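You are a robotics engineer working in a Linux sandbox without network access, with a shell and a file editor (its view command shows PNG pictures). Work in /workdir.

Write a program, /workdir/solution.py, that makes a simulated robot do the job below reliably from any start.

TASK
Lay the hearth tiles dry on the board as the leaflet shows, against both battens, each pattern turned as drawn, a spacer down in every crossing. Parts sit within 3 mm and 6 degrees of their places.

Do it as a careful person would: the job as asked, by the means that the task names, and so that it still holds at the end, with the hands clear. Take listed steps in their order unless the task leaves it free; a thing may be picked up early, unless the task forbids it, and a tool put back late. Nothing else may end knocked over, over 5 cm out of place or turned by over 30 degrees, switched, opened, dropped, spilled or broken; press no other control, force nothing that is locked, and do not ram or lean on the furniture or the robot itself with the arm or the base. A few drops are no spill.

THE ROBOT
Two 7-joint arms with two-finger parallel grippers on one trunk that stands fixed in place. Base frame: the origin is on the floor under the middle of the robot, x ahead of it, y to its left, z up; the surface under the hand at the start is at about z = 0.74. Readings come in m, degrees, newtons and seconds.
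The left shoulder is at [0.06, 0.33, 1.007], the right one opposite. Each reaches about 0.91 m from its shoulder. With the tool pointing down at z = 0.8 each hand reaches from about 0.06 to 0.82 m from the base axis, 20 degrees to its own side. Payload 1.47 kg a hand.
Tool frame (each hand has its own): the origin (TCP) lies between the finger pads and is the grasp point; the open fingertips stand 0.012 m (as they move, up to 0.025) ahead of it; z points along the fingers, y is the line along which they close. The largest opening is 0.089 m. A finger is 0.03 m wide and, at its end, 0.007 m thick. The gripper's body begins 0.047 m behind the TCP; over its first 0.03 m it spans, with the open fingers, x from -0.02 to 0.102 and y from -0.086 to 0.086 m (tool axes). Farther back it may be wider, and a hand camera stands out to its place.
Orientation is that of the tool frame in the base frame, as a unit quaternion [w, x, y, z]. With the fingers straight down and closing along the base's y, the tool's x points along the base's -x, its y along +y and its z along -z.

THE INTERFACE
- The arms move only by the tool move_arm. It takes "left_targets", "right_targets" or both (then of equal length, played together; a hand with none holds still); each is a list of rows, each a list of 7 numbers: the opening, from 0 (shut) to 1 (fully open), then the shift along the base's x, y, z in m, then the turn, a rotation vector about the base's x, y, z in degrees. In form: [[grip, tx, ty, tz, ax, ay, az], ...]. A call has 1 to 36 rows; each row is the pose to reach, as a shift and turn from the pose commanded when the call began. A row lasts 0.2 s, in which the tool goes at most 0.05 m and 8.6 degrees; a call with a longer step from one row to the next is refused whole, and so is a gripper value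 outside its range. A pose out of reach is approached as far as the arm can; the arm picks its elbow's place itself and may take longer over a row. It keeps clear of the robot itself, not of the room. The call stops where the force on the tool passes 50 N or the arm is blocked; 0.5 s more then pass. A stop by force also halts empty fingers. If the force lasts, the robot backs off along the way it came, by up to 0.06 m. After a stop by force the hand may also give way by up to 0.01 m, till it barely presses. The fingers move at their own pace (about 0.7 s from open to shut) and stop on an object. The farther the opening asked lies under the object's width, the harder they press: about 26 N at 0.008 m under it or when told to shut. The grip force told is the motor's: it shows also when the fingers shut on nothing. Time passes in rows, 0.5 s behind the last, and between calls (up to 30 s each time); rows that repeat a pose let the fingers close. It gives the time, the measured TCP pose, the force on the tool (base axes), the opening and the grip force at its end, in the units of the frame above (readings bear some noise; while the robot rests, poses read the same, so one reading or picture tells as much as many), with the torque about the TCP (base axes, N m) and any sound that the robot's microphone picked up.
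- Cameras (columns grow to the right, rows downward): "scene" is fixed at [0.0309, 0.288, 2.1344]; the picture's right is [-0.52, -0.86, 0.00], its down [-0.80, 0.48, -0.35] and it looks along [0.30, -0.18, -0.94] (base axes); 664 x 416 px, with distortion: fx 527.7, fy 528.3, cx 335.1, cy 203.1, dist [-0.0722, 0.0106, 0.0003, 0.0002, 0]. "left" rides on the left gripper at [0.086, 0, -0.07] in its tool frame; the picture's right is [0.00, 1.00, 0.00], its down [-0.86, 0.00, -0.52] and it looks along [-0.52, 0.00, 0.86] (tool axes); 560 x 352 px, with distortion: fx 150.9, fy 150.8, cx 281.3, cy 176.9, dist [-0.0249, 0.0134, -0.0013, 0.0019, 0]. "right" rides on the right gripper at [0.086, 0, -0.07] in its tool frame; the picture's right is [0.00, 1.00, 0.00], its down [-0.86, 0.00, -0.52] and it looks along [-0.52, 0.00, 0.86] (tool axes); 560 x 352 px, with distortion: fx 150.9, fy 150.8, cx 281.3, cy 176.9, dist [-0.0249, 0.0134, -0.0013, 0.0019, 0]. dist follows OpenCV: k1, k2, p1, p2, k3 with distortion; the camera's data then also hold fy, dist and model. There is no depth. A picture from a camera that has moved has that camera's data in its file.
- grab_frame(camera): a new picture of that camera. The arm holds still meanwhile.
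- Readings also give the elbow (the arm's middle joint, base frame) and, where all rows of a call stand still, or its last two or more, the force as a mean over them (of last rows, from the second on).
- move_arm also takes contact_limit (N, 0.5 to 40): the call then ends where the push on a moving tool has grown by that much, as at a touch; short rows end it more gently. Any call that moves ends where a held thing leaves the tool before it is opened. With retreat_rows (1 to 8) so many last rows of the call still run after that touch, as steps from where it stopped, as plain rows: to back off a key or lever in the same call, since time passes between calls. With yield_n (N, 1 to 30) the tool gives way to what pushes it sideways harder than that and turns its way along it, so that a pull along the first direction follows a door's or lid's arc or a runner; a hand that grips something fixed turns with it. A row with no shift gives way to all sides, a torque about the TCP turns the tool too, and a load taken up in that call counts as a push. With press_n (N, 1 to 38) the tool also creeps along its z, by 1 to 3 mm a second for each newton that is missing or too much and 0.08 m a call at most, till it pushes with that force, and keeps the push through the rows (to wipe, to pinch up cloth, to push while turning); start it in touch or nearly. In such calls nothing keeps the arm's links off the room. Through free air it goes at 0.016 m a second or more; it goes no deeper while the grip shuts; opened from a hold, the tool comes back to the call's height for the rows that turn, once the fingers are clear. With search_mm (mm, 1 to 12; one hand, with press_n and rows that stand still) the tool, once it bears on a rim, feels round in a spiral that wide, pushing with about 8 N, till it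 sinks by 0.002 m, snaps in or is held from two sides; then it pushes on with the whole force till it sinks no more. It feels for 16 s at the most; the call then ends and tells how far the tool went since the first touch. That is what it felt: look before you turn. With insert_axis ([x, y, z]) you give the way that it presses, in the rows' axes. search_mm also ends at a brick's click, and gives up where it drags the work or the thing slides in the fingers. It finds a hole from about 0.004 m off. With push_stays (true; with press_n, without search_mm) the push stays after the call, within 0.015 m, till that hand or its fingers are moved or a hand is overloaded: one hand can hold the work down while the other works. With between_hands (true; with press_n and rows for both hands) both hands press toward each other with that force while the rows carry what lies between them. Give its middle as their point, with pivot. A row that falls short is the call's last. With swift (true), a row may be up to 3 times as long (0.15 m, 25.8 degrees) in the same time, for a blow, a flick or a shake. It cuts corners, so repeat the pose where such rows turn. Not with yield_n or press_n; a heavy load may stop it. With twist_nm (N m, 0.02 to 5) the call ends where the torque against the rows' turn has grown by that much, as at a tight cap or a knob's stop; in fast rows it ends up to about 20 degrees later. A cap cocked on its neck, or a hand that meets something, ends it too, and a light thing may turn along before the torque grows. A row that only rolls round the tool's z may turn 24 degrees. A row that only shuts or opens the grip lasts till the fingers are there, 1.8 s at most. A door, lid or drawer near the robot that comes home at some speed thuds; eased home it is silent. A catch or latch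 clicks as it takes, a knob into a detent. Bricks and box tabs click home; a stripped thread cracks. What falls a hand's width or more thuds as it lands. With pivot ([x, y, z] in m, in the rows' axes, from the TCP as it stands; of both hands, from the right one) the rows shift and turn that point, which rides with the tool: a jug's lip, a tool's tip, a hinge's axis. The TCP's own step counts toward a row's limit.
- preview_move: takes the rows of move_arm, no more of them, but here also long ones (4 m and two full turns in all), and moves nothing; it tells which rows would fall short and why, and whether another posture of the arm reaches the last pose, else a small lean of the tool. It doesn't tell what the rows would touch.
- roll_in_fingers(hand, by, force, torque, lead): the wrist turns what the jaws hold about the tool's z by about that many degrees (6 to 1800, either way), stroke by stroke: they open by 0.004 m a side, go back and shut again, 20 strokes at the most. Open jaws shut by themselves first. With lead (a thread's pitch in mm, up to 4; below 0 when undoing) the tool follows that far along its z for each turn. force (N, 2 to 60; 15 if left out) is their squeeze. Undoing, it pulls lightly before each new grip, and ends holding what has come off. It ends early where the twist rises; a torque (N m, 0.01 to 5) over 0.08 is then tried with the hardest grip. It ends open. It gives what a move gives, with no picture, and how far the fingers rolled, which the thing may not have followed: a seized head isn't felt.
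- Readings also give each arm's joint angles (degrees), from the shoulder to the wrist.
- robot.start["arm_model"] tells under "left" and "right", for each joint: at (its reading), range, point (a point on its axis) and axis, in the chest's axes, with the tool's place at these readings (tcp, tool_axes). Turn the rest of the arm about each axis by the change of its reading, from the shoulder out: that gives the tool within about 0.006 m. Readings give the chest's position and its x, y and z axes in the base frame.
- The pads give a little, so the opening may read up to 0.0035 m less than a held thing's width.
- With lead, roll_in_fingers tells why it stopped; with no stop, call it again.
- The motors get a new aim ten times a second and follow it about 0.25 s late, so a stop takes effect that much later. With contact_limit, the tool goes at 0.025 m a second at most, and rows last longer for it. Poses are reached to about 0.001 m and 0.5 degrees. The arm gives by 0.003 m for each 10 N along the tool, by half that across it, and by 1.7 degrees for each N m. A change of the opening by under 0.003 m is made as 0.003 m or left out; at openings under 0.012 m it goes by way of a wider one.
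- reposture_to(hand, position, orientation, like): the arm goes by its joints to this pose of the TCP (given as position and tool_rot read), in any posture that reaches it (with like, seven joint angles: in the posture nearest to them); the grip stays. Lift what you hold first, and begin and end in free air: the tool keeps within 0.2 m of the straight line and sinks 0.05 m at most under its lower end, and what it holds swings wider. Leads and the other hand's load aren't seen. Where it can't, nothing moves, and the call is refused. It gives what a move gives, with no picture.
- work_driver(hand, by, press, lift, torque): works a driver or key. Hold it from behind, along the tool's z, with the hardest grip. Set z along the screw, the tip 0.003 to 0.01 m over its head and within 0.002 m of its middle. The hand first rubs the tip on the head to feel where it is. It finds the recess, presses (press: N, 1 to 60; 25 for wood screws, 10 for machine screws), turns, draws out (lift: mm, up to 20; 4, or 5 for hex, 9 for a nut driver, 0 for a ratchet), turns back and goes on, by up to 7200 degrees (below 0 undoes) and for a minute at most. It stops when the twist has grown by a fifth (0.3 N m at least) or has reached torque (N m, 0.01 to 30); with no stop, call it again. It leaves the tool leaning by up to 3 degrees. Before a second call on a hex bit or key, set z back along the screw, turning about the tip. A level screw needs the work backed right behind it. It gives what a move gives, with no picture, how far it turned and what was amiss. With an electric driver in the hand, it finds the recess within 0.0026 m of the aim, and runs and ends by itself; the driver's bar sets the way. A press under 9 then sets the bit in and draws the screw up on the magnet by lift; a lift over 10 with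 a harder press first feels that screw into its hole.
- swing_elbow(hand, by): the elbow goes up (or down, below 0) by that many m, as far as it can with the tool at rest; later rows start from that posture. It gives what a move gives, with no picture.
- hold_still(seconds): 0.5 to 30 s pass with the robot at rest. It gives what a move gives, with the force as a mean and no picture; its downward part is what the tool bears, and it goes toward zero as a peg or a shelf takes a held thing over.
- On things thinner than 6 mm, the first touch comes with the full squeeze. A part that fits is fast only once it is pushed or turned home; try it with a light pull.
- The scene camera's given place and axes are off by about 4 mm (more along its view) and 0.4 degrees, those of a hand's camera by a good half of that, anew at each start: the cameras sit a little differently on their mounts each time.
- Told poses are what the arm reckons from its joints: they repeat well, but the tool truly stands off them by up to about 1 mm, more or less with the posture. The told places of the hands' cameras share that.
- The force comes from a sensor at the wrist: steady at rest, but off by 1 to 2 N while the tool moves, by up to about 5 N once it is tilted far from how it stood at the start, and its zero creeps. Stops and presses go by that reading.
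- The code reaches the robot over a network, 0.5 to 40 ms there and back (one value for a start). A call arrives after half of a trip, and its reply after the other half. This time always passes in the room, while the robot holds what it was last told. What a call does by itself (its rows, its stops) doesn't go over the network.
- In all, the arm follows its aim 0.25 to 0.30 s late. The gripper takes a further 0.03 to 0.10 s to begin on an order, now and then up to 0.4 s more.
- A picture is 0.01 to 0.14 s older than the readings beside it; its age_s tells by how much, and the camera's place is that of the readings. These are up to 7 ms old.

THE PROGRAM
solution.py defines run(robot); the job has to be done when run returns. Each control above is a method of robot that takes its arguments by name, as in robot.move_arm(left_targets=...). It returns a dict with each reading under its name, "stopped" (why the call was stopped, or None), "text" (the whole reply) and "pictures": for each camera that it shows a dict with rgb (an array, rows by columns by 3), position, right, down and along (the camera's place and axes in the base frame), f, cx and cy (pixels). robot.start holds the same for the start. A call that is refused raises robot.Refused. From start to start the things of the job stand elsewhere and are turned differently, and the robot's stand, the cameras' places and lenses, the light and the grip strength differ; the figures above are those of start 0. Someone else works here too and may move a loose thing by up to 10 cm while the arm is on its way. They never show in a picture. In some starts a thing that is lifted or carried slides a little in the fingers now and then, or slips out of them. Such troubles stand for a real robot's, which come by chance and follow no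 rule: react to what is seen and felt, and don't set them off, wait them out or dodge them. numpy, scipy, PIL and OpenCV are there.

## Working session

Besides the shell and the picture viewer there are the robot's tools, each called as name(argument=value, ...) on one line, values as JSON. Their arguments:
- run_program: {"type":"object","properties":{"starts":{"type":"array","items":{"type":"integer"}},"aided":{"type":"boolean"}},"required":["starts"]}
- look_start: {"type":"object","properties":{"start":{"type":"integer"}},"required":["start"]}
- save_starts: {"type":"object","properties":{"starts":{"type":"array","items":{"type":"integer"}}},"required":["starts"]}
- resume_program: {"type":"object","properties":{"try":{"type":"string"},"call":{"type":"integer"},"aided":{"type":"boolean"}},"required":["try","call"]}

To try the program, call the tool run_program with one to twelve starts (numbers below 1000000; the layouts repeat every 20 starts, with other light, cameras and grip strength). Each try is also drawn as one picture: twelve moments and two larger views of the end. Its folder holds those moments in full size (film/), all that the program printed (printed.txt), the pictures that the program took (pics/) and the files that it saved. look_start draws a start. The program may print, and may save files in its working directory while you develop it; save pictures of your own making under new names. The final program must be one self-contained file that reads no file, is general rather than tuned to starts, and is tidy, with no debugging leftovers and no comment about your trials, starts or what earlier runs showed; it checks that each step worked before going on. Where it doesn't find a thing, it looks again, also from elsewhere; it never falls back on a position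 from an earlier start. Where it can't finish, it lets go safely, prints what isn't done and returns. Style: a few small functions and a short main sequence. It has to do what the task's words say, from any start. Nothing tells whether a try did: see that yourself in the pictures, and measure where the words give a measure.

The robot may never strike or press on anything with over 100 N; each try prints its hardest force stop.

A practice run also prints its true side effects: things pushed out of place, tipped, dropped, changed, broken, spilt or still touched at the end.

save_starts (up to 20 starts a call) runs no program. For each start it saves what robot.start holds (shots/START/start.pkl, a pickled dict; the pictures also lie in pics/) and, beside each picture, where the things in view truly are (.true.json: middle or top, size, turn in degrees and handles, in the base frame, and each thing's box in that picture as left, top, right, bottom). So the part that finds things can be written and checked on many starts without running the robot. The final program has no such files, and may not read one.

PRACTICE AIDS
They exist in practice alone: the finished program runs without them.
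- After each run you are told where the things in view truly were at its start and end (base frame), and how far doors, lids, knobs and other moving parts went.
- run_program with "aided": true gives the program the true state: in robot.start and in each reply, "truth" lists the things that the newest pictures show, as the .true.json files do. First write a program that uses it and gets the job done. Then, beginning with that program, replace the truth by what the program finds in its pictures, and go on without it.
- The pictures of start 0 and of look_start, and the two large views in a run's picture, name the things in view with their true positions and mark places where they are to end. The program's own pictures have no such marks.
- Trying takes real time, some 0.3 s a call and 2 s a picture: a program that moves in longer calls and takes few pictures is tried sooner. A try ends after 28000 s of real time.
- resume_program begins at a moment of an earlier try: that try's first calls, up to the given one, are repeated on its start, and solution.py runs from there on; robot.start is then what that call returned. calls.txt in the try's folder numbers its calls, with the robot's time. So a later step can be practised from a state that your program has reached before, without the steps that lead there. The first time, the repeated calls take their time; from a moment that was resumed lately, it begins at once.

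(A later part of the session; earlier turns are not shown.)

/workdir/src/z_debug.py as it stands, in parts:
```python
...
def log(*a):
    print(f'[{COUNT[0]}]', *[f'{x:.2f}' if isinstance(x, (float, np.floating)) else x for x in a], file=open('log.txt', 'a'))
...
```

```bash
cd /workdir; cat > lg.sh <<'E'
for f in runs/$1_start*/log.txt; do echo "== $f"; grep -v "find_board\|choice\|crossing \[\|residuals\|insert 0 (0, 0) 9\|insert 0 (0, 0) 10" $f | grep -v "^\[[0-9]*\] \(corner\|red\|star\|blue\|spacer\|strip\) " | cut -c1-${2:-200}; cat $(dirname $f)/printed.txt; done
E
sh lg.sh 027
```

```text
== runs/027_start10/log.txt
[11] survey [350.35  30.35   4.43] {'corner': 4, 'red': 4, 'star': 2, 'blue': 2, 'strip': 2, 'spacer': 6}
[35] gauge left 0.40 [ 0.64  0.09  0.43  0.13 -0.22  0.16] 1.00
[61] gauge right 0.50 [-0.55  0.62  4.33 -0.08  0.29 -0.02] 0.00
[61] TROUBLE the views of the rosette tile disagree
[79] survey [349.67  30.94   4.49] {'corner': 4, 'red': 4, 'star': 2, 'blue': 2, 'strip': 2, 'spacer': 6}
[84]   UNFOLD right [135.1, -41.6, -123.3, 105.5, -41.9, 56.5, -97.3]
[100] gauge right 0.50 [-1.74  0.46  3.84 -0.13  0.03  0.06] 0.58
[118] survey [347.11  29.19   4.57] {'corner': 4, 'red': 4, 'star': 2, 'blue': 2, 'strip': 2, 'spacer': 6}
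[125]   board left [1.73 0.   0.21] 1.00 25
[143]   LAID [-0.81 -0.42] 0.00 0.33 true [-0.3 -0.1]
[168]   LAID [-0.86 -0.37] 0.00 0.54 true [-0.   0.6]
[196]   LAID [-0.17  0.18] 0.00 0.54 true [-1.   0.2]
[199]   inspect corner [460.59 216.21 272.13] 2.62 0.57
[224]   LAID [-1.26  0.88] 0.00 0.32 true [-0.8  0.8]
[229]   DRAG left corner [-1.33  0.77] [-0.18  0.1 ]
[231]   LAID [-1.05  1.06] 0.00 0.32 true [-0.8  0.8]
[240]   board right [ 1.63  0.   -0.09] 1.00 44
[259]   LAID [ 0.24 -1.01] 0.00 0.22 true [-0.6  0.2]
[284]   LAID [ 0.33 -1.01] 0.00 0.23 true [-0.5 -0.4]
[312]   LAID [ 0.33 -1.06] 0.00 0.23 true [-0.4  0.1]
[320]   board left [0.17 1.05 0.06] 0.78 45
[339]   LAID [-0.86 -1.01] 0.00 0.19 true [-1.3 -0.2]
[352]   insert 0 (0, 0) 0.80
[358]   SEATED [-0.43 -0.37] 3.60 0.55 -0.50
[358]   UNFOLD left [-117.8, 76.3, 131.9, 141.2, -48.0, 102.7, -86.3]
[373]   insert 0 (0, 0) 0.40
[379]   SEATED [-0.48 -0.96] 3.60 0.54 -0.60
[393]   insert 0 (0, 0) 1.00
[399]   SEATED [ 0.17 -0.42] 3.60 0.54 -0.60
[425]   LAID [-1.86  1.53] 0.00 0.34 true [-1.  -0.2]
[430]   DRAG right corner [-1.98  1.37] [ 0.28 -0.35]
[432]   LAID [-2.24  1.76] 0.00 0.34 true [-0.  -0.3]
[437]   DRAG right corner [-2.38  1.57] [ 0.28 -0.01]
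[439]   LAID [-1.53  0.7 ] 0.00 0.34 true [-0.1 -0.2]
[464]   LAID [-0.26 -0.96] 1.20 0.53 true [-0.  -0.6]
[477]   board right [ 0.66 -0.   -0.14] 0.67 37
[489]   LAID [-0.17 -0.32] 0.00 0.47 true [-0.9 -0.1]
[510]   board right [-0.2  -1.94 -0.08] 1.00 34
[519]   LAID [ 0.38 -0.41] 0.00 0.30 true [-0.7  0.4]
[531]   insert 0 (0, 0) 0.60
[537]   SEATED [ 0.17 -0.41] 3.60 0.55 -0.70
[550]   insert 0 (0, 0) 0.60
[556]   SEATED [ 0.72 -1.06] 3.60 0.55 -0.50
[569]   insert 0 (0, 0) 1.00
[575]   SEATED [ 0.77 -0.46] 3.60 0.55 -0.70
[595] TROUBLE the strip part is not where it was put down
[601]   lies [(0.57, [370.0, -98.0, 139.0], 747, [18.0, -16.0]), (0.57, [370.0, -96.0, 139.0], 747, [21.0, -18.0]), (0.58, [385.0, -109.0, 139.0], 747, [21.0, -19.0])] [('black and', [385, -106, 758],
[607]   lies [(0.56, [372.0, -97.0, 139.0], 746, [23.0, -21.0]), (0.57, [369.0, -92.0, 139.0], 747, [29.0, -25.0]), (0.57, [385.0, -109.0, 139.0], 747, [23.0, -20.0])] [('black and', [385, -106, 758],
[612]   DRAG right strip [-38.64 -10.35] [-0.1  -0.12]
[619]   lies [(0.45, [345.0, -59.0, 87.0], 715, [-63.0, 8.0]), (0.56, [372.0, -92.0, 139.0], 748, [35.0, -30.0]), (0.56, [364.0, -109.0, 140.0], 757, [-22.0, 19.0])] [('black and', [385, -106, 758], 9
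[625]   lies [(0.56, [368.0, -93.0, 139.0], 748, [25.0, -21.0]), (0.57, [391.0, -122.0, 139.0], 749, [6.0, -6.0]), (0.57, [400.0, -121.0, 139.0], 748, [23.0, -20.0])] [('beige sta', [381, -51, 758], 9
[631]   lies [(0.56, [367.0, -93.0, 139.0], 749, [23.0, -20.0]), (0.57, [367.0, -92.0, 139.0], 749, [25.0, -21.0]), (0.57, [386.0, -109.0, 139.0], 748, [23.0, -20.0])] [('black and', [385, -106, 758],
[636]   DRAG right strip [-28.28 -28.28] [-0.13 -0.33]
[643]   lies [(0.55, [373.0, -91.0, 139.0], 749, [38.0, -33.0]), (0.56, [364.0, -107.0, 139.0], 754, [-14.0, 12.0]), (0.57, [363.0, -109.0, 140.0], 758, [-26.0, 23.0])] [('black and', [386, -106, 758]
[649]   lies [(0.56, [368.0, -92.0, 139.0], 748, [26.0, -21.0]), (0.56, [368.0, -92.0, 139.0], 748, [25.0, -21.0]), (0.57, [399.0, -124.0, 139.0], 748, [16.0, -15.0])] [('black and', [386, -106, 758],
[651] TROUBLE the fingers met something beside the strip part
[651]   UNFOLD right [129.0, -28.9, -90.4, 171.1, 36.4, -30.8, 33.6]
[661]   lies [(0.57, [369.0, -96.0, 139.0], 748, [13.0, -12.0]), (0.57, [396.0, -118.0, 139.0], 748, [15.0, -13.0]), (0.58, [387.0, -107.0, 139.0], 748, [23.0, -20.0])] [('black and', [387, -104, 758]
[666]   DRAG right strip [-28.28 -28.28] [-0.04 -0.1 ]
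[673]   lies [(0.58, [390.0, -127.0, 139.0], 756, [-16.0, 13.0]), (0.58, [404.0, -123.0, 140.0], 749, [22.0, -20.0]), (0.59, [368.0, -99.0, 139.0], 750, [9.0, -6.0])] [('black and', [387, -104, 758], 
[679]   lies [(0.56, [372.0, -95.0, 140.0], 747, [22.0, -20.0]), (0.57, [387.0, -108.0, 140.0], 747, [21.0, -19.0]), (0.57, [405.0, -120.0, 141.0], 749, [26.0, -27.0])] [('black and', [387, -104, 758]
[685]   lies [(0.57, [372.0, -90.0, 140.0], 747, [31.0, -27.0]), (0.57, [397.0, -122.0, 140.0], 747, [10.0, -10.0]), (0.57, [387.0, -110.0, 139.0], 746, [19.0, -15.0])] [('black and', [387, -104, 758]
[688]   PRESSED [-4.7, -2.5, 12.2] None [362.  -96.2 789.9]
[688] TROUBLE the right hand did not get through
[695]   lies [(0.57, [395.0, -124.0, 140.0], 749, [1.0, -1.0]), (0.57, [402.0, -123.0, 140.0], 748, [15.0, -17.0]), (0.58, [405.0, -123.0, 141.0], 748, [19.0, -19.0])] [('black and', [387, -104, 758],
[701]   lies [(0.58, [391.0, -126.0, 140.0], 753, [-13.0, 11.0]), (0.58, [369.0, -92.0, 139.0], 747, [24.0, -20.0]), (0.58, [403.0, -119.0, 140.0], 747, [26.0, -24.0])] [('black and', [387, -104, 758]
[706]   DRAG right strip [-20.   -34.64] [0.04 0.06]
[713]   lies [(0.56, [395.0, -116.0, 139.0], 748, [38.0, -32.0]), (0.56, [391.0, -138.0, 139.0], 755, [-20.0, 16.0]), (0.57, [360.0, -113.0, 141.0], 760, [-30.0, 28.0])] [('black and', [386, -112, 758
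[719]   lies [(0.56, [369.0, -98.0, 139.0], 748, [29.0, -23.0]), (0.57, [389.0, -117.0, 139.0], 747, [24.0, -20.0]), (0.57, [403.0, -128.0, 141.0], 750, [25.0, -26.0])] [('black and', [386, -112, 758]
[722]   PRESSED [-4.3, -3.1, 11.7] None [ 359.6 -103.8  789.4]
[722] TROUBLE the right hand did not get through
[729]   lies [(0.54, [372.0, -97.0, 139.0], 748, [32.0, -28.0]), (0.55, [419.0, -161.0, 16.0], 754, [12.0, 2.0]), (0.55, [390.0, -118.0, 139.0], 748, [22.0, -19.0])] [('black and', [387, -111, 758], 9
[734]   DRAG right strip [-38.64 -10.35] [ 0.12 -0.15]
[741]   lies [(0.58, [374.0, -131.0, 95.0], 749, [2.0, -22.0]), (0.62, [406.0, -129.0, 140.0], 747, [19.0, -13.0]), (0.63, [372.0, -145.0, 96.0], 737, [16.0, -1.0])] [('black and', [389, -110, 758], 9
[747]   lies [(0.57, [373.0, -131.0, 95.0], 749, [1.0, -9.0]), (0.61, [406.0, -128.0, 140.0], 749, [18.0, -19.0]), (0.62, [366.0, -108.0, 140.0], 754, [-13.0, 12.0])] [('black and', [389, -110, 758], 
[752]   DRAG right strip [-38.64 -10.35] [-0.14  0.36]
[759]   lies [(0.57, [381.0, -126.0, 140.0], 756, [-13.0, 11.0]), (0.58, [362.0, -115.0, 141.0], 762, [-29.0, 27.0]), (0.58, [358.0, -110.0, 139.0], 761, [-30.0, 25.0])] []
[765]   lies [(0.55, [369.0, -96.0, 139.0], 749, [29.0, -24.0]), (0.55, [369.0, -96.0, 139.0], 749, [29.0, -23.0]), (0.56, [372.0, -95.0, 139.0], 750, [37.0, -31.0])] [('black and', [386, -110, 758], 
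[767] TROUBLE the fingers met something beside the strip part
[774]   lies [(0.59, [372.0, -131.0, 95.0], 749, [1.0, -18.0]), (0.59, [372.0, -131.0, 95.0], 750, [1.0, -20.0]), (0.63, [359.0, -143.0, 95.0], 743, [-3.0, 37.0])] [('black and', [389, -105, 758], 96.
[780]   lies [(0.58, [372.0, -131.0, 95.0], 749, [2.0, -21.0]), (0.6, [359.0, -141.0, 95.0], 743, [-3.0, 37.0]), (0.6, [359.0, -140.0, 95.0], 743, [-3.0, 36.0])] [('black and', [389, -105, 758], 96.0,
[785]   DRAG right strip [-40.   0.] [-0.2  -0.21]
[792]   lies [(0.56, [389.0, -133.0, 140.0], 756, [-30.0, 26.0]), (0.56, [389.0, -133.0, 140.0], 757, [-30.0, 26.0]), (0.57, [385.0, -126.0, 140.0], 751, [-16.0, 14.0])] [('black and', [385, -106, 758
[798]   lies [(0.55, [398.0, -119.0, 139.0], 744, [26.0, -22.0]), (0.55, [370.0, -96.0, 140.0], 744, [24.0, -22.0]), (0.55, [396.0, -121.0, 139.0], 744, [20.0, -16.0])] [('black and', [385, -106, 758]
[803]   DRAG right strip [ -0. -40.] [-0.32 -0.23]
[810]   lies [(0.49, [426.0, -184.0, 5.0], 744, [-8.0, -6.0]), (0.54, [396.0, -113.0, 140.0], 743, [32.0, -30.0]), (0.55, [361.0, -108.0, 139.0], 754, [-28.0, 24.0])] [('black and', [385, -106, 758], 
[816]   lies [(0.49, [426.0, -184.0, 5.0], 740, [-5.0, -1.0]), (0.49, [426.0, -183.0, 5.0], 740, [-2.0, 0.0]), (0.49, [426.0, -181.0, 5.0], 740, [5.0, 1.0])] []
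[818] TROUBLE the fingers met something beside the strip part
[825]   lies [(0.57, [362.0, -105.0, 139.0], 754, [-13.0, 9.0]), (0.59, [399.0, -121.0, 139.0], 748, [22.0, -21.0]), (0.59, [445.0, -180.0, 5.0], 739, [5.0, 0.0])] []
[831]   lies [(0.56, [399.0, -191.0, 4.0], 746, [-29.0, -1.0]), (0.56, [369.0, -91.0, 139.0], 749, [33.0, -28.0]), (0.56, [369.0, -91.0, 139.0], 749, [34.0, -29.0])] [('black and', [385, -106, 758], 9
[837]   lies [(0.54, [426.0, -182.0, 5.0], 739, [5.0, 0.0]), (0.54, [426.0, -183.0, 4.0], 739, [2.0, 0.0]), (0.58, [385.0, -128.0, 139.0], 758, [-23.0, 19.0])] []
[842]   DRAG right strip [ -0. -16.] [0.19 0.52]
[849]   lies [(0.53, [475.0, -175.0, 5.0], 737, [15.0, 0.0]), (0.53, [431.0, -187.0, 5.0], 744, [-27.0, -2.0]), (0.53, [438.0, -186.0, 5.0], 743, [-20.0, -1.0])] []
[855]   lies [(0.53, [450.0, -174.0, 4.0], 740, [23.0, 2.0]), (0.54, [464.0, -173.0, 5.0], 740, [22.0, 1.0]), (0.58, [514.0, -174.0, 5.0], 742, [4.0, -0.0])] []
[860]   DRAG right strip [ -6.73 -25.11] [ 0.18 -0.05]
[867]   lies [(0.49, [424.0, -228.0, 175.0], 738, [-15.0, 3.0]), (0.49, [424.0, -228.0, 175.0], 738, [-15.0, 3.0]), (0.49, [424.0, -228.0, 175.0], 738, [-15.0, 3.0])] []
[869] TROUBLE the fingers met something beside the strip part
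[876]   lies [(0.46, [424.0, -228.0, 175.0], 739, [-12.0, 3.0]), (0.46, [424.0, -228.0, 175.0], 739, [-13.0, 2.0]), (0.6, [456.0, -178.0, 4.0], 738, [11.0, 1.0])] []
[881]   DRAG right strip [8. 0.] [-0.55  0.21]
[888]   lies [(0.48, [431.0, -227.0, 175.0], 738, [-10.0, 2.0]), (0.48, [431.0, -227.0, 175.0], 738, [-10.0, 2.0]), (0.48, [431.0, -227.0, 175.0], 738, [-10.0, 2.0])] []
[893]   DRAG right strip [8. 0.] [-0.33 -0.15]
[900]   lies [(0.48, [438.0, -227.0, 175.0], 738, [-11.0, 3.0]), (0.48, [438.0, -227.0, 175.0], 738, [-11.0, 3.0]), (0.52, [457.0, -173.0, 5.0], 735, [27.0, 2.0])] []
[907]   board right [-2.97 -1.63 -0.1 ] 0.93 43
[913]   SHORT right [  0.46 -14.49  -0.5 ] [82.3, 86.2, -96.4, 111.3, -95.5, -94.4, 175.5]
[914] TROUBLE the right hand did not get through
[915]   SHORT right [ -0.34 -15.99  -0.2 ] [82.2, 86.0, -96.2, 111.9, -95.3, -94.4, 175.3]
[916] TROUBLE the right hand did not get through
[917]   SHORT right [ -1.24 -17.99  -0.1 ] [82.5, 85.9, -96.3, 112.8, -95.3, -94.2, 175.6]
[918] TROUBLE the right hand did not get through
[919]   SHORT right [-41.63 -95.57 -40.1 ] [82.5, 85.7, -96.2, 113.3, -95.1, -94.0, 175.4]
[920] TROUBLE the right hand did not get through
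[921]   SHORT right [-41.63 -96.87 -39.  ] [82.4, 85.4, -96.2, 113.7, -95.1, -94.1, 175.4]
[922] TROUBLE the right hand did not get through
[923]   SHORT right [-41.83 -98.27 -38.4 ] [82.6, 86.2, -96.8, 114.6, -94.3, -94.5, 175.3]
[924] TROUBLE the right hand did not get through
Stopped, as the right hand did not get through. Not done: strip, strip, the last check.
The hands are not drawn back, as the right hand did not get through.
== runs/027_start8/log.txt
[11] survey [707.45 196.05 269.42] {'corner': 4, 'red': 4, 'star': 2, 'blue': 2, 'strip': 2, 'spacer': 6}
[35] gauge left -0.40 [-0.72  1.33  0.37 -0.06 -0.44  0.09] 0.88
[61] gauge right -0.80 [ 1.21 -0.76  4.86 -0.03 -0.08  0.23] 1.00
[79] survey [706.11 198.32 269.97] {'corner': 4, 'red': 4, 'star': 2, 'blue': 2, 'strip': 2, 'spacer': 6}
[105]   LAID [-0.4 -0.4] 0.00 0.22 true [-0.  -0.1]
[129]   push left 1 0 0 from 15.20 0.00 0.28 STOPPED
[131]   LAID [ 0.2 -0.4] 1.20 0.44 true [ 0.3 -0. ]
[140]   board right [0.78 1.18 0.21] 0.61 47
[140]   BOARD not seen 47
[145]   down 5.57 51.90
[153]   push right 0 0 12 from 16.20 0.00 0.21 
[153]   UNFOLD left [137.2, 41.4, -160.4, 146.4, 13.4, 73.4, -151.8]
[165]   LAID [-0.4 -0.4] 1.20 0.43 true [-0.4  0. ]
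[176]   down 3.50 51.90
[184]   push right 0 180 -6 from 15.60 0.00 0.16 
[192]   LAID [ 0.8 -0.4] 0.00 0.24 true [ 1.  -0.1]
[218]   LAID [ 0.2 -0.4] 0.00 0.17 true [ 0.  -0.3]
[224] STOP stopped in row 5 (left hand): the held thing left the tool; the commanded pose is now the measured one
[224] TROUBLE the left hand did not get through
[231]   lies [(0.25, [725.0, 300.0, 256.0], 739, [-1.0, 1.0]), (0.25, [725.0, 300.0, 256.0], 739, [-1.0, 1.0]), (0.25, [725.0, 300.0, 256.0], 739, [-1.0, 1.0])] [('blue half', [726, 298, 745], -104.0,
[256]   LAID [ 0.8 -0.4] 0.00 0.27 true [ 0.3 -0.3]
[283]   LAID [ 0.8 -0.4] 0.00 0.21 true [1.6 0.7]
[297]   board right [ 1.81 -0.21 -0.39] 0.84 27
[309]   LAID [ 0.2 -0.4] 0.00 0.16 true [-0.1 -0.4]
[323]   insert 0 (0, 0) 11.10
[329]   insert 3 (0, 0.7) 6.70
[335]   insert 6 (0.8, -0.7) 2.10
[341]   SEATED [0.4 0.2] 6.00 0.50 -0.40
[355]   insert 0 (0, 0) 0.30
[361]   SEATED [1.  0.2] 6.00 0.55 -0.50
[370]   board left [ 0.   -0.32 -0.1 ] 0.74 41
[374]   insert 0 (0, 0) 14.50
[376]   insert 1 (0.8, 0) 5.60
[382]   SEATED [ 2.2  -0.39] 4.80 0.54 -0.50
[390] STOP stopped in row 20 (left hand): the held thing left the tool; the commanded pose is now the measured one
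[390] TROUBLE the left hand did not get through
[397]   lies [(0.36, [567.0, 264.0, 72.0], 741, [1.0, -0.0]), (0.36, [567.0, 264.0, 72.0], 741, [1.0, -0.0]), (0.37, [567.0, 264.0, 72.0], 741, [4.0, -2.0])] [('black and', [566, 265, 745], 72.0, 0)]
[422]   LAID [ 0.2 -0.4] 0.00 0.29 true [-0.   0.5]
[449]   LAID [ 0.2 -1. ] 0.00 0.46 true [ 0.2 -0.5]
[449]   UNFOLD left [135.9, 41.4, -159.5, 146.2, 14.0, 73.8, -152.1]
[478]   LAID [ 0.8 -1.6] 0.00 0.46 true [ 0.6 -0.6]
[483]   DRAG left red [-1.6 -0.8] [0.34 0.1 ]
[485]   LAID [ 0.6 -0.2] 0.00 0.50 true [0.6 0.4]
[514]   LAID [1.4 0.2] 0.00 0.33 true [0.8 0.2]
[519]   DRAG right corner [ 0.2 -1.4] [-0.23  0.32]
[521]   LAID [1.2 0.4] 0.00 0.33 true [0.8 0.2]
[534]   insert 0 (0, 0) 0.00
[535]   UNFOLD left [156.3, -44.7, -128.8, 101.8, -42.1, 54.6, -44.8]
[541]   SEATED [ 0.4 -0.4] 6.00 0.44 -0.30
[556]   insert 1 (0.8, 0) 0.50
[562]   SEATED [ 1.  -0.4] 4.80 0.45 -0.50
[575]   insert 0 (0, 0) 0.30
[581]   SEATED [ 1.  -0.4] 1.20 0.47 -0.50
[584]   inspect strip [483.37 339.63  17.58] 1.42 0.58
[595]   board left [ 2.09  2.27 -0.51] 0.74 40
[607]   board left [-1.69 -0.97  0.5 ] 0.93 59
[607]   LAID [-0.38 -1.55] 0.33 0.72 
[636]   LAID [ 1.37 -1.17] 0.12 0.78 
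[639]   CHECK corner [ 1.  -0.4] 0.00 0.38 true [0.3 0.4]
[639]   UNFOLD left [152.3, -57.1, -121.2, 75.2, -48.7, 73.5, -73.3]
[643]   CHECK red [1.  0.2] 1.20 0.67 true [0.6 0.1]
[645]   CHECK red [1.6  0.21] 0.00 0.67 true [ 1.9 -0.1]
[647]   CHECK corner [0.4 0.2] 0.00 0.39 true [ 1.  -0.2]
[649]   CHECK star [0.4 0.8] 0.00 0.28 true [0.  0.9]
[651]   board left [-0.07 -0.83  0.09] 0.74 57
[651]   CHECK blue [1.  0.2] 1.20 0.44 true [ 0.3 -0.3]
[653]   CHECK blue [1.  0.2] 0.00 0.44 true [0.6 0.7]
[655]   CHECK star [ 0.4 -0.4] 0.00 0.28 true [-0.1 -0.4]
[657]   CHECK spacer [-0.2 -0.4] 4.80 0.49 true [0.7 0.4]
[659]   CHECK spacer [ 0.4 -1. ] 4.80 0.48 
[661]   CHECK spacer [ 1. -1.] 1.20 0.48 
[663]   CHECK corner [-0.2 -0.4] 0.00 0.42 true [-0.  -0.6]
[665]   CHECK red [ 1.  -0.4] 0.00 0.69 true [ 0.2 -0.6]
[667]   CHECK red [ 1.  -0.4] 0.00 0.68 true [0.5 0.4]
[669]   CHECK corner [ 1. -1.] 1.20 0.40 true [0.8 0.2]
[671]   board left [ 0.52  1.7  -0.03] 0.82 52
[671]   CHECK spacer [-0.2  0.2] 4.80 0.43 true [0.6 0.3]
[673]   board left [-0.18 -1.08  0.12] 0.78 57
[673]   CHECK spacer [ 0.4 -0.4] 1.20 0.45 
[675]   board left [-0.37 -0.2   0.07] 0.80 62
[675]   CHECK spacer [ 0.4 -0.4] 4.80 0.44 true [ 0.2 -0.1]
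[677]   CHECK strip [-0.15 -2.52] 0.08 0.72 
[679]   CHECK strip [ 0.18 -2.3 ] 0.02 0.64 
```

```bash
cd /workdir && ls && wc -l src/*.py && cat build.sh && cat src/a_head.py
```

```text
__pycache__
build.sh
cal.pkl
geo.py
lg.sh
mos.py
pics
plib.py
probe1.py
probe2.py
probe3.py
probe4.py
probe5.py
runs
shots
solution.py
src
src_v1
src_v2
start0
t1.py
t10.py
t11.py
t12.py
t13.py
t2.py
t3.py
t4.py
t5.py
t6.py
t7.py
t8.py
t9.py
tv1.py
tv2.py
tv3.py
tv4.py
tv5.py
tv6.py
tv7.py
tv8.py
tv9.py
view
vw.py
  100 src/a_head.py
  402 src/b_vision.py
  167 src/c_hand.py
  242 src/d_job.py
  546 src/e_steps.py
   38 src/hand0.py
   22 src/x_cal.py
   38 src/x_drag.py
   25 src/x_drop.py
   26 src/x_search.py
   64 src/z_debug.py
 1670 total
cat src/a_head.py src/b_vision.py src/c_hand.py src/d_job.py src/e_steps.py src/z_debug.py $1 > solution.py
"""Lay the hearth tiles, spacers and border strips on the layout board.

Lengths are in mm and angles in degrees. A pose is (x, y, yaw). The board's frame has its
origin in the inner corner of the battens, x along the long batten and y toward it.
"""
from collections import Counter, namedtuple
from contextlib import suppress

import cv2
import numpy as np
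from scipy import ndimage, optimize
from scipy.spatial.transform import Rotation

TABLE, SLAB, BATTEN = 740.0, 752.0, 760.0
BOARD_MIDDLE, BOARD_HALF = np.array([108.0, -92.0]), np.array([130.0, 116.0])
# The slab and the two battens, each as its pose, half sizes and top.
BOARD_BLOCKS = [((108, -92, 0), BOARD_HALF, SLAB), ((108, 12, 0), (130, 12), BATTEN), ((-11, -92, 0), (11, 116), BATTEN)]
JOINT = 3.3

# shade is the weight of brightness in matching a kind; worst and stray are the misfits that still
# count as one, flat on the table and anywhere else.
Kind = namedtuple('Kind', 'half height symmetry shade worst stray')
KINDS = {
    'corner': Kind((26, 26), 11, 360, 0.2, 0.2, 0.7),
    'red': Kind((26, 26), 11, 90, 0.2, 0.15, 0.8),
    'star': Kind((26, 26), 11, 90, 0.5, 0.4, 0.7),
    'blue': Kind((26, 26), 11, 360, 0.2, 0.15, 0.7),
    'strip': Kind((53.5, 9), 14, 180, 0.1, 0.2, 0.8),
    'spacer': Kind((11, 11), 26, 90, 0.5, 0.25, 0.4),
}
KNOB = (6, 6)
SEAT = SLAB + 2.4  # the foot of a spacer whose disc rests on the tiles

# base is the height of the middle of a part's underside, tilt a rotation vector about x and y.
Part = namedtuple('Part', 'kind pose base tilt', defaults=[TABLE, (0.0, 0.0)])

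# Log colour ratios (red/green, green/blue) and log brightness, less those of the table's wood.
RED, BLACK, BLUE = (0.52, 0.0, -0.3), (-0.15, -0.29, -0.8), (-0.49, -0.62, -0.2)
BEIGE, GREEN, DARK_GREEN = (-0.055, 0.0, 0.4), (-0.83, 0.45, -0.1), (-0.83, 0.45, -0.75)
WOOD, GREY, SHADOW, PINE = (0.0, 0.0, 0.0), (-0.15, -0.2, 0.17), (-0.1, -0.15, -1.2), (0.065, 0.105)
WOOD_OVER_WHITE = (0.145, 0.245, -0.5)  # the table's wood against the gripper's white body


class Trouble(Exception):
    """A step did not work as planned."""


# ---------------------------------------------------------------- geometry

def heading(angle):
    return np.array([np.cos(np.radians(angle)), np.sin(np.radians(angle))])


def wrap(angle, period=360):
    return (angle + period / 2) % period - period / 2


def turned(points, angle):
    c, s = heading(angle)
    return np.asarray(points, float) @ np.array([[c, s], [-s, c]])


def to_world(pose, points):
    return turned(points, pose[2]) + pose[:2]


def to_local(pose, points):
    return turned(np.asarray(points, float) - pose[:2], -pose[2])


def compose(frame, pose):
    return np.r_[to_world(frame, pose[:2]), frame[2] + pose[2]]


def relative(frame, pose):
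    return np.r_[to_local(frame, pose[:2]), wrap(pose[2] - frame[2])]


def at_height(points, z):
    return np.concatenate([points, np.broadcast_to(z, points.shape[:-1])[..., None]], -1)


def mesh(xs, ys):
    return np.stack(np.meshgrid(xs, ys, indexing='ij'), -1).astype(float)


def tilting(tilt):
    return cv2.Rodrigues(np.radians([*tilt, 0.0]))[0]


def on_part(part, points, z):
    """Points of a part's own frame, that high over its underside, in the base frame."""
    return at_height(turned(points, part.pose[2]), z) @ tilting(part.tilt).T + (*part.pose[:2], part.base)


def outside(half, points):
    """How far points lie outside a centred rectangle; below 0 within."""
    over = abs(points) - half
    return np.linalg.norm(np.maximum(over, 0), axis=-1) + np.minimum(over.max(-1), 0)
```

```bash
cd /workdir && cat src/b_vision.py
```

```text
# ---------------------------------------------------------------- pictures

DETAIL_SCALE = np.array([1, 1, 0.7])
TILTS = [angle * heading(way) for angle, count in ((0, 1), (12, 8), (24, 12)) for way in np.arange(0, 360, 360 / count)]


class View:
    """A hand camera's picture; mount is the camera's shift and turn from its told place."""

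    def __init__(self, picture, mount, rise=0.0):
        self.picture, self.rise = picture, rise
        self.rgb = picture['rgb'].astype('f4')
        self.focal = np.array([picture['f'], picture.get('fy', picture['f'])])
        self.centre = np.array([picture['cx'], picture['cy']])
        logs = np.log(cv2.GaussianBlur(self.rgb, (0, 0), 0.6) + 6)
        tones = np.dstack([-np.diff(logs), logs.mean(2)])
        wood = np.median(tones[305:345, 200:360], (0, 1)) + WOOD_OVER_WHITE
        alike = np.linalg.norm((tones - wood)[..., :2], axis=-1) < 0.1
        self.tones = tones - (np.median(tones[alike], 0) if alike.any() else wood.astype('f4'))
        self.remount(mount)

    def remount(self, mount):
        told = np.array([self.picture[name] for name in ('right', 'down', 'along')], float)
        self.eye = 1000 * np.array(self.picture['position']) - (0, 0, self.rise) + mount[:3] @ told
        self.axes = Rotation.from_rotvec(mount[3:], degrees=True).as_matrix() @ told

    def pixels(self, points):
        """Where points show, and whether they do so clear of the gripper."""
        ray = (points - self.eye) @ self.axes.T
        x, y = np.moveaxis(ray[..., :2] / np.maximum(ray[..., 2:], 1), -1, 0)
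        k1, k2, p1, p2, k3 = self.picture['dist']
        r2 = np.minimum(x * x + y * y, 6)
        bulge = 1 + r2 * (k1 + r2 * (k2 + r2 * k3))
        bent = np.stack([x * bulge + 2 * p1 * x * y + p2 * (r2 + 2 * x * x),
                         y * bulge + 2 * p2 * x * y + p1 * (r2 + 2 * y * y)], -1) * self.focal
        uv, size = bent + self.centre, np.array(self.rgb.shape[1::-1])
        clear = bent[..., 1] < 9 + 0.8 * np.maximum(0, abs(bent[..., 0]) - 85)
        return uv.clip(0, size), clear & ((uv > 1) & (uv < size - 2)).all(-1) & (r2 < 6)

    def sample(self, image, points):
        uv, seen = self.pixels(points)
        return cv2.remap(image, uv.astype('f4'), None, cv2.INTER_LINEAR), seen

    def on_plane(self, uv, z):
        """The points at height z that these pixels show."""
        flat = cv2.undistortPointsIter(((uv - self.centre) / self.focal)[:, None], np.eye(3),
                                       np.array(self.picture['dist'], float), None, None,
                                       (cv2.TERM_CRITERIA_COUNT, 20, 0))[:, 0]
        ray = at_height(flat, 1.0) @ self.axes
        return self.eye[:2] + ray[:, :2] * ((z - self.eye[2]) / ray[:, 2])[:, None]


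class Plan:
    """What some views show at height z, as seen from straight above."""

    def __init__(self, views, low, high, z, step=2.0):
        self.step = step
        self.xy = mesh(np.arange(low[0], high[0], step), np.arange(low[1], high[1], step))
        points = at_height(self.xy, z)
        total, weights = 0, 0
        for view in views:
            tones, seen = view.sample(view.tones, points)
            weight = seen * (200 / np.linalg.norm(points - view.eye, axis=-1)) ** 12
            total, weights = total + tones * weight[..., None], weights + weight
        self.seen = weights > 0
        self.tones = (total / np.maximum(weights, 1e-30)[..., None]).astype('f4')

    def misfit(self, tones, mask, shade):
        """For each place, 1 less its correlation with a drawing; shade weighs the brightness."""
        def correlate(image, kernel):
            return cv2.filter2D(image, -1, kernel.astype('f4'), borderType=cv2.BORDER_CONSTANT)
        scale = np.array([1, 1, shade], 'f4')
        image, tones = self.tones * scale, tones * scale * mask[..., None]
        tones[mask, 2] -= tones[mask, 2].mean()
        power = correlate((image ** 2).sum(2), mask) - correlate(image[..., 2], mask) ** 2 / mask.sum()
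        shared = sum(correlate(image[..., i], tones[..., i]) for i in range(3))
        own = (tones ** 2).sum()
        return 1 - shared / np.sqrt(own * np.maximum(power, 0.4 * own))

    def matches(self, draw, radius, yaws, shade, worst):
        """(misfit, pose) of the places where draw(points) fits, best first."""
        span = np.arange(-(radius // self.step), radius // self.step + 1) * self.step
        misfits = np.array([self.misfit(*draw(turned(mesh(span, span), -yaw)), shade) for yaw in yaws])
        best = misfits.min(0)
        peaks = (best == ndimage.minimum_filter(best, 9)) & (best < worst)
        found = [(best[i, j], np.r_[self.xy[i, j], yaws[misfits[:, i, j].argmin()]])
                 for i, j in np.argwhere(peaks)]
        return sorted(found, key=lambda match: match[0])


def draw_part(kind, points, ground=WOOD):
    """A part's tones over its ground's at points of its own frame, and the mask of it with a rim."""
    x, y = np.moveaxis(points, -1, 0)
    radius, ring = np.hypot(x, y), np.hypot(x - 26, y)
    ray = abs(wrap(np.degrees(np.arctan2(y, x)), 45))
    layers = {
        'corner': [(True, RED), (y > x, BLACK), (abs(y - x) < 2.8, BEIGE)],
        'red': [(True, RED)],
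        'star': [(True, BEIGE), (radius < 22 / (1 + ray / 15.6), BLACK)],
        'blue': [(True, BLUE), (ring < 23, BEIGE), (ring < 13.5, RED), (ring < 5.5, BEIGE)],
        'strip': [(True, BLACK)],
        'spacer': [(True, DARK_GREEN), (outside(KNOB, points) <= 0, GREEN)],
    }[kind]
    gap = radius - 10.5 if kind == 'spacer' else outside(KINDS[kind].half, points)
    tones = np.zeros(x.shape + (3,))
    for region, tone in layers:
        tones[region & (gap <= 0)] = np.subtract(tone, ground)
    return tones, gap < (7 if ground == WOOD else 2.5)


def detail(tones, step, grain=0.6):
    """The lines and edges in tones that are sampled at that step, without the broad shading."""
    tones = tones.astype('f4')
    return cv2.GaussianBlur(tones, (0, 0), grain / step) - cv2.GaussianBlur(tones, (0, 0), (grain + 2.9) / step)


def draw_detail(kind, points, step, grain=0.6, joints=()):
    """The detail of a part and its mask; joints are the headings of its sides that have a dark joint."""
    tones, mask = draw_part(kind, points, GREY)
    for side in joints:
        tones[points @ heading(side) > KINDS[kind].half[side // 90 % 2]] = np.subtract(SHADOW, GREY)
    return detail(tones, step, grain), mask


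def detail_matches(plan, kind, yaws, grain=0.6, joints=()):
    """(misfit, pose) of the places where a plan shows the detail of a part, best first."""
    plan.tones = detail(plan.tones, plan.step, grain)
    return plan.matches(lambda points: draw_detail(kind, points, plan.step, grain, joints),
                        np.hypot(*KINDS[kind].half) + 8, yaws, DETAIL_SCALE[2], 0.8)


def draw_crossing(points, step):
    """The detail of the dark joints between four tiles, and its mask."""
    across, along = abs(points).min(-1), abs(points).max(-1)
    joints = ((JOINT / 2 - across) / step + 0.5).clip(0, 1)
    return detail(joints[..., None] * (0, 0, -1), step), (across < 5) & (along < 22)


def foreign(tones):
    """Whether tones are neither the table's wood nor the battens' pine."""
    chroma = tones[..., :2]
    return (np.linalg.norm(chroma, axis=-1) > 0.14) & (np.linalg.norm(chroma - PINE, axis=-1) > 0.14)


def board_marks(tones):
    """Tones reduced to what shows the board, bare or tiled: the battens' pine, and all that is no wood."""
    pine = (tones[..., :2] @ PINE / np.dot(PINE, PINE)).clip(0, 1) * ~foreign(tones)
    return np.dstack([0.4 * pine, 0 * pine, foreign(tones)]).astype('f4')


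def draw_board(points):
    """The board's marks at points about its middle, and the mask of it with a rim of table."""
    gap = outside(BOARD_HALF, points)
    x, y = np.moveaxis(points + BOARD_MIDDLE, -1, 0)
    slab = (gap <= 0) & (x > 0) & (y < 0)
    return np.dstack([0.4 * (gap <= 0) * ~slab, 0 * gap, slab]), gap < 14


def face_misfit(views, kind, step, grain):
    """A function that tells how badly the views show the upper face of a part, 0 at best."""
    grid = mesh(*(np.arange(-half - 9, half + 9.1, step) for half in KINDS[kind].half))
    drawn, mask = draw_detail(kind, grid, step, grain)
    drawn = drawn[mask] * DETAIL_SCALE
    own = (drawn ** 2).sum()

    def misfit(part):
        points, likeness = on_part(part, grid, KINDS[kind].height), 0
        for view in views:
            tones, seen = view.sample(view.tones, points)
            shown = detail(tones, step, grain)[mask] * DETAIL_SCALE * seen[mask, None]
            likeness += (shown * drawn).sum() / np.sqrt(own * max((shown ** 2).sum(), 0.4 * own))
        return 1 - likeness / len(views)
    return misfit


def lying(kind, middle, yaw, tilt):
    """The part that has its middle at that point."""
    foot = middle - tilting(tilt)[:, 2] * KINDS[kind].height / 2
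    return Part(kind, np.r_[foot[:2], yaw], foot[2], tilt)


def middle_of(part):
    return on_part(part, np.zeros(2), KINDS[part.kind].height / 2)


def best_lie(misfit, part, stride):
    """The part shifted, turned and tilted to where it fits best, starting with steps of that size."""
    def changed(by):
        turns = np.degrees(by[3:] * 1.3 / KINDS[part.kind].half[0])
        return lying(part.kind, middle_of(part) + by[:3], part.pose[2] + turns[2], part.tilt + turns[:2])
    options = {'initial_simplex': stride * np.eye(7, 6, -1), 'xatol': 0.1, 'fatol': 1e-3, 'maxfev': 400}
    return changed(optimize.minimize(lambda by: misfit(changed(by)), np.zeros(6), method='Nelder-Mead', options=options).x)


def face_lies(views, kind, middle):
    """(misfit, part) for the parts of a kind near middle, however they lie; the last view is from above."""
    coarse, fine = face_misfit(views, kind, 1.5, 1.5), face_misfit(views, kind, 0.8, 0.6)
    height, eye, hints = KINDS[kind].height, views[-1].eye, []
    for base in (TABLE, SLAB, SLAB + 11):
        plan = Plan(views[-1:], middle - 140, middle + 140, base + height, 1.5)
        yaws = np.arange(0, KINDS[kind].symmetry, 3 if kind == 'strip' else 5)
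        hints += [(misfit, (pose[:2] - eye[:2]) / (eye[2] - base - height), pose[2])
                  for misfit, pose in detail_matches(plan, kind, yaws, 1.5)
                  if np.linalg.norm(pose[:2] - middle) < 90]
    rays, lies = [], []
    for _, ray, yaw in sorted(hints, key=lambda hint: hint[0]):
        if len(rays) < 6 and all(np.linalg.norm(ray - other) > 0.03 for other in rays):
            rays.append(ray)
            part = min((Part(kind, np.r_[eye[:2] + ray * (eye[2] - base - height) - tilting(tilt)[:2, 2] * height, yaw], base, tilt)
                        for base in np.arange(TABLE, TABLE + 42, 4) for tilt in TILTS), key=coarse)
            part = best_lie(fine, best_lie(coarse, part, 2), 0.8)
            lies.append((fine(part), part))
    return sorted(lies, key=lambda lie: lie[0])


def spacer_pieces():
    """The corners of a spacer's knob, disc and two blades."""
    square, ring = mesh((-1, 1), (-1, 1)).reshape(-1, 2), 11 * heading(np.arange(0, 360, 22.5)).T
    return [np.r_[at_height(outline, low), at_height(outline, high)] for outline, low, high in (
        (square * KNOB, 11, 26), (ring, 8.6, 11), (square * (11, 1), 0, 8.6), (square * (1, 11), 0, 8.6))]


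def silhouette(view, spacers, corner, size):
    """Where these spacers show in a part of a view that is enlarged threefold."""
    canvas = np.zeros(size[::-1], 'u1')
    for part in spacers:
        for piece in SPACER_PIECES:
            uv = view.pixels(on_part(part, piece[:, :2], piece[:, 2]))[0]
            cv2.fillConvexPoly(canvas, cv2.convexHull((16 * (3 * (uv - corner) + 1)).astype('i4')), 1, shift=4)
    return canvas


def greenness(view, known):
    """How green a view's pixels are, from 0 to 1; 0.5 where a known spacer hides what lies behind."""
    green = ((view.tones[..., 1] - view.tones[..., 0] - 0.3) / 0.5).clip(0, 1)
    hidden = cv2.dilate(silhouette(view, known, 0, 3 * np.array(green.shape[::-1]))[1::3, 1::3], np.ones((5, 5)))
    return np.where(hidden & (green > 0), 0.5, green).astype('f4'), hidden


def spacer_lies(views, middle, known):
    """(misfit, part) for a spacer near middle that is none of the known ones, however it lies."""
    greens = [greenness(view, known) for view in views]
    flat = mesh(*(np.arange(value - 90, value + 90, 2) for value in middle))
    grid = np.concatenate([at_height(flat, z) for z in np.arange(TABLE + 4, TABLE + 44, 2)])
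    shared = sum(np.multiply(*view.sample(green * (1 - 0.5 * hidden), grid)) for view, (green, hidden) in zip(views, greens))
    shared = ndimage.gaussian_filter(shared.reshape(-1, *flat.shape[:2]) ** 2, 2.5)
    centre, windows = grid.reshape(-1, 3)[shared.argmax()], []
    for view, (green, hidden) in zip(views, greens):
        corner = (view.pixels(centre)[0].astype(int) - 25).clip(0, np.array(green.shape[::-1]) - 50)
        window = np.s_[corner[1]:corner[1] + 50, corner[0]:corner[0] + 50]
        windows.append((view, corner, *(cv2.resize(image[window], None, fx=3, fy=3) for image in (green, 1 - hidden))))

    def misfit(part):
        likeness = 0
        for view, corner, green, free in windows:
            shape = silhouette(view, [part], corner, (150, 150))
            likeness += 2 * (shape * green * free).sum() / ((shape * free).sum() + (green * free).sum() + 300)
        return 1 - likeness / len(windows)

    lies = [lying('spacer', centre, yaw, (0.0, 0.0)) for yaw in (0, 30, 60)] + [lying('spacer', centre, 0, (179.0, 0.0))]
    lies += [lying('spacer', centre, way, 108 * heading(way)) for way in range(0, 360, 30)]
    lies = [best_lie(misfit, best_lie(misfit, part, 3), 1.5) for part in sorted(lies, key=misfit)[:6]]
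    return sorted(((misfit(part), part) for part in lies), key=lambda lie: lie[0])


SPACER_PIECES = spacer_pieces()


# ---------------------------------------------------------------- edges

Trace = namedtuple('Trace', 'outline uv weights seen')


def edge(start, end, z, pitch):
    """Rows (x, y, z, normal x, normal y) along an edge; the normal points to its right."""
    start, end = np.array(start, float), np.array(end, float)
    length = np.linalg.norm(end - start)
    count = max(1, round(length / pitch))
    points = start + np.outer((np.arange(count) + 0.5) / count, end - start)
    return np.c_[at_height(points, z), np.tile(turned((end - start) / length, -90), (count, 1))]


def box_outline(half, pose, base, top, eye):
    """A box's outline as seen from eye: the foot of a side that faces it, else that side's top."""
    rows = []
    for quarter in range(4):
        out, across = half[quarter % 2], half[1 - quarter % 2]
        ends = turned([(out, 1 - across), (out, across - 1)], 90 * quarter)
        facing = to_local(pose, eye[:2]) @ heading(90 * quarter) > out
        rows.append(edge(*ends, base if facing else top, min(across / 1.5, 7)))
    return np.vstack(rows)


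def board_outline():
    (left, near), (right, far) = BOARD_MIDDLE - BOARD_HALF, BOARD_MIDDLE + BOARD_HALF
    return np.vstack([edge((3, near), (right - 3, near), SLAB, 8),
                      edge((right, near + 3), (right, -3), SLAB, 8),
                      edge((right - 3, far), (left + 3, far), BATTEN, 8),
                      edge((left, far - 3), (left, near + 3), BATTEN, 8)])


def edge_profiles(view, outline, pose, span):
    """The strength of the picture's edges across each row of an outline, at the offsets in span."""
    points, normals = to_world(pose, outline[:, :2]), turned(outline[:, 3:], pose[2])
    grid = (points[:, None, None] + normals[:, None, None] * span[:, None, None]
            + turned(normals, 90)[:, None, None] * np.linspace(-2.5, 2.5, 5)[:, None])
    grid = at_height(grid, outline[:, 2, None, None]).reshape(len(outline), -1, 3)
    colours, seen = view.sample(view.rgb, grid)
    colours = colours.reshape(len(outline), len(span), -1, 3).mean(2)
    slope = ndimage.gaussian_filter1d(colours, 0.5 / (span[1] - span[0]), axis=1, order=1)
    return np.linalg.norm(slope, axis=-1), seen.all(1)


def lever(outline):
    """How far each row of an outline moves across itself for each unit of (x, y, yaw)."""
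    arm = turned(outline[:, :2], 90) * np.pi / 180
    return np.c_[outline[:, 3:], (arm * outline[:, 3:]).sum(1)]


def snap(view, outline, pose, shift, turn):
    """The pose within that shift and turn at which an outline lies on the strongest edges."""
    arms = lever(outline)
    reach = np.max(shift) + turn * abs(arms[:, 2]).max() + 1
    span = np.arange(-reach, reach, 0.25)
    strength, seen = edge_profiles(view, outline, pose, span)
    strength = np.sqrt(strength)
    shifts = [np.arange(-most, most + 0.1, 0.5) for most in np.broadcast_to(shift, 2)]
    tries = np.stack(np.meshgrid(*shifts, np.linspace(-turn, turn, 21)), -1).reshape(-1, 3)
    score = -1e-3 * np.linalg.norm(tries, axis=1)
    for arm, row in zip(arms[seen], strength[seen]):
        score += np.interp(tries @ arm, span, row)
    return compose(pose, tries[score.argmax()])


def trace(view, outline, pose, reach):
    """The pixel of the edge within reach of each row of an outline; its weight is 0 if none."""
    span = np.arange(-reach, reach + 0.1, 0.15)
    strength, seen = edge_profiles(view, outline, pose, span)
    peak = (strength * np.exp(-(span / reach) ** 2)).argmax(1).clip(2, len(span) - 3)
    window = peak[:, None] + np.arange(-2, 3)
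    curve = np.polyfit(span[:5] - span[2], np.take_along_axis(strength, window, 1).T, 2)
    vertex = -curve[1] / np.minimum(2 * curve[0], -1e-6)
    found = seen & (abs(vertex) < 0.6) & (curve[2] > 0.25)
    offset = np.where(found, span[peak] + vertex, 0)[:, None]
    points = at_height(to_world(pose, outline[:, :2] + outline[:, 3:] * offset), outline[:, 2])
    uv = view.pixels(points)[0]
    aside = view.pixels(points + at_height(turned(outline[:, 3:], pose[2]), 0.0))[0]
    return Trace(outline, uv, found * np.minimum(np.linalg.norm(aside - uv, axis=1), 1.0), seen)


def gaps(view, traced, pose, swell=0.0):
    """How far the traced edges lie off the outline at this pose, weighted."""
    rows = traced.outline
    points = to_local(pose, view.on_plane(traced.uv, rows[:, 2]))
    return (((points - rows[:, :2]) * rows[:, 3:]).sum(1) - swell) * traced.weights


def support(traced, errors):
    """The share of an outline's visible rows that have an edge where they should."""
    return ((traced.weights > 0) & (abs(errors) < 0.5)).sum() / max(traced.seen.sum(), 8)


def fit(view, outline, pose, shift, turn):
    """The pose near this one at which an outline shows, and its support."""
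    pose = snap(view, outline, pose, shift, turn)
    traced = trace(view, outline, pose, 2.4)
    best = optimize.least_squares(
        lambda d: np.r_[gaps(view, traced, pose + d[:3], d[3]), d * [0.1, 0.1, 0.1, 1.0]],
        np.zeros(4), loss='soft_l1', f_scale=0.2)
    return pose + best.x[:3], support(traced, best.fun[:-4])


def slab_shows(view, rows, board):
    """Whether each open side of the slab that is in view has grey within and wood without."""
    points = to_world(board, rows[:, None, :2] + rows[:, None, 3:] * np.array([[-4], [4]]))
    points = at_height(points, SLAB)
    tones, seen = view.sample(view.tones, points)
    steps = (tones[:, 0, :2] - tones[:, 1, :2]) @ GREY[:2] / np.dot(GREY[:2], GREY[:2])
    sharp = seen.all(1) & (np.linalg.norm(np.diff(view.pixels(points)[0], axis=1)[:, 0], axis=1) > 3)
    sides = [steps[sharp & (rows[:, 3:] @ heading(angle) > 0.5)] for angle in (0, 270)]
    return all(np.median(side) > 0.2 for side in sides if len(side) > 5)


def calibrate(views, poses):
    """The camera's mount at which its views agree on a rosette tile that shows at these poses, and their support."""
    def errors(guess):
        for view in views:
            view.remount(guess[:6])
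        return [gaps(view, traced, np.r_[guess[6:], pose[2]]) for view, traced, pose in zip(views, traces, poses)]

    poses = [compose(pose, (26, 0, 0)) for pose in poses]
    traces = [trace(view, ROSETTE, fit(view, ROSETTE, pose, 3, 0)[0], 2.4) for view, pose in zip(views, poses)]
    guess = optimize.least_squares(lambda g: np.concatenate(errors(g) + [g[:3] / 10, g[3:6]]),
                                   np.r_[np.zeros(6), poses[0][:2]], loss='soft_l1', f_scale=0.3).x
    log('  residuals', [round(float(np.sqrt((e ** 2).mean())), 2) for e in errors(guess)])
    return guess[:6], min(map(support, traces, errors(guess)))


BOARD_OUTLINE = board_outline()
ROSETTE = np.array([(*radius * heading(way), TABLE + 11, *heading(way))
                    for radius, count in ((13.5, 9), (23, 15)) for way in np.linspace(105, 255, count)])
```

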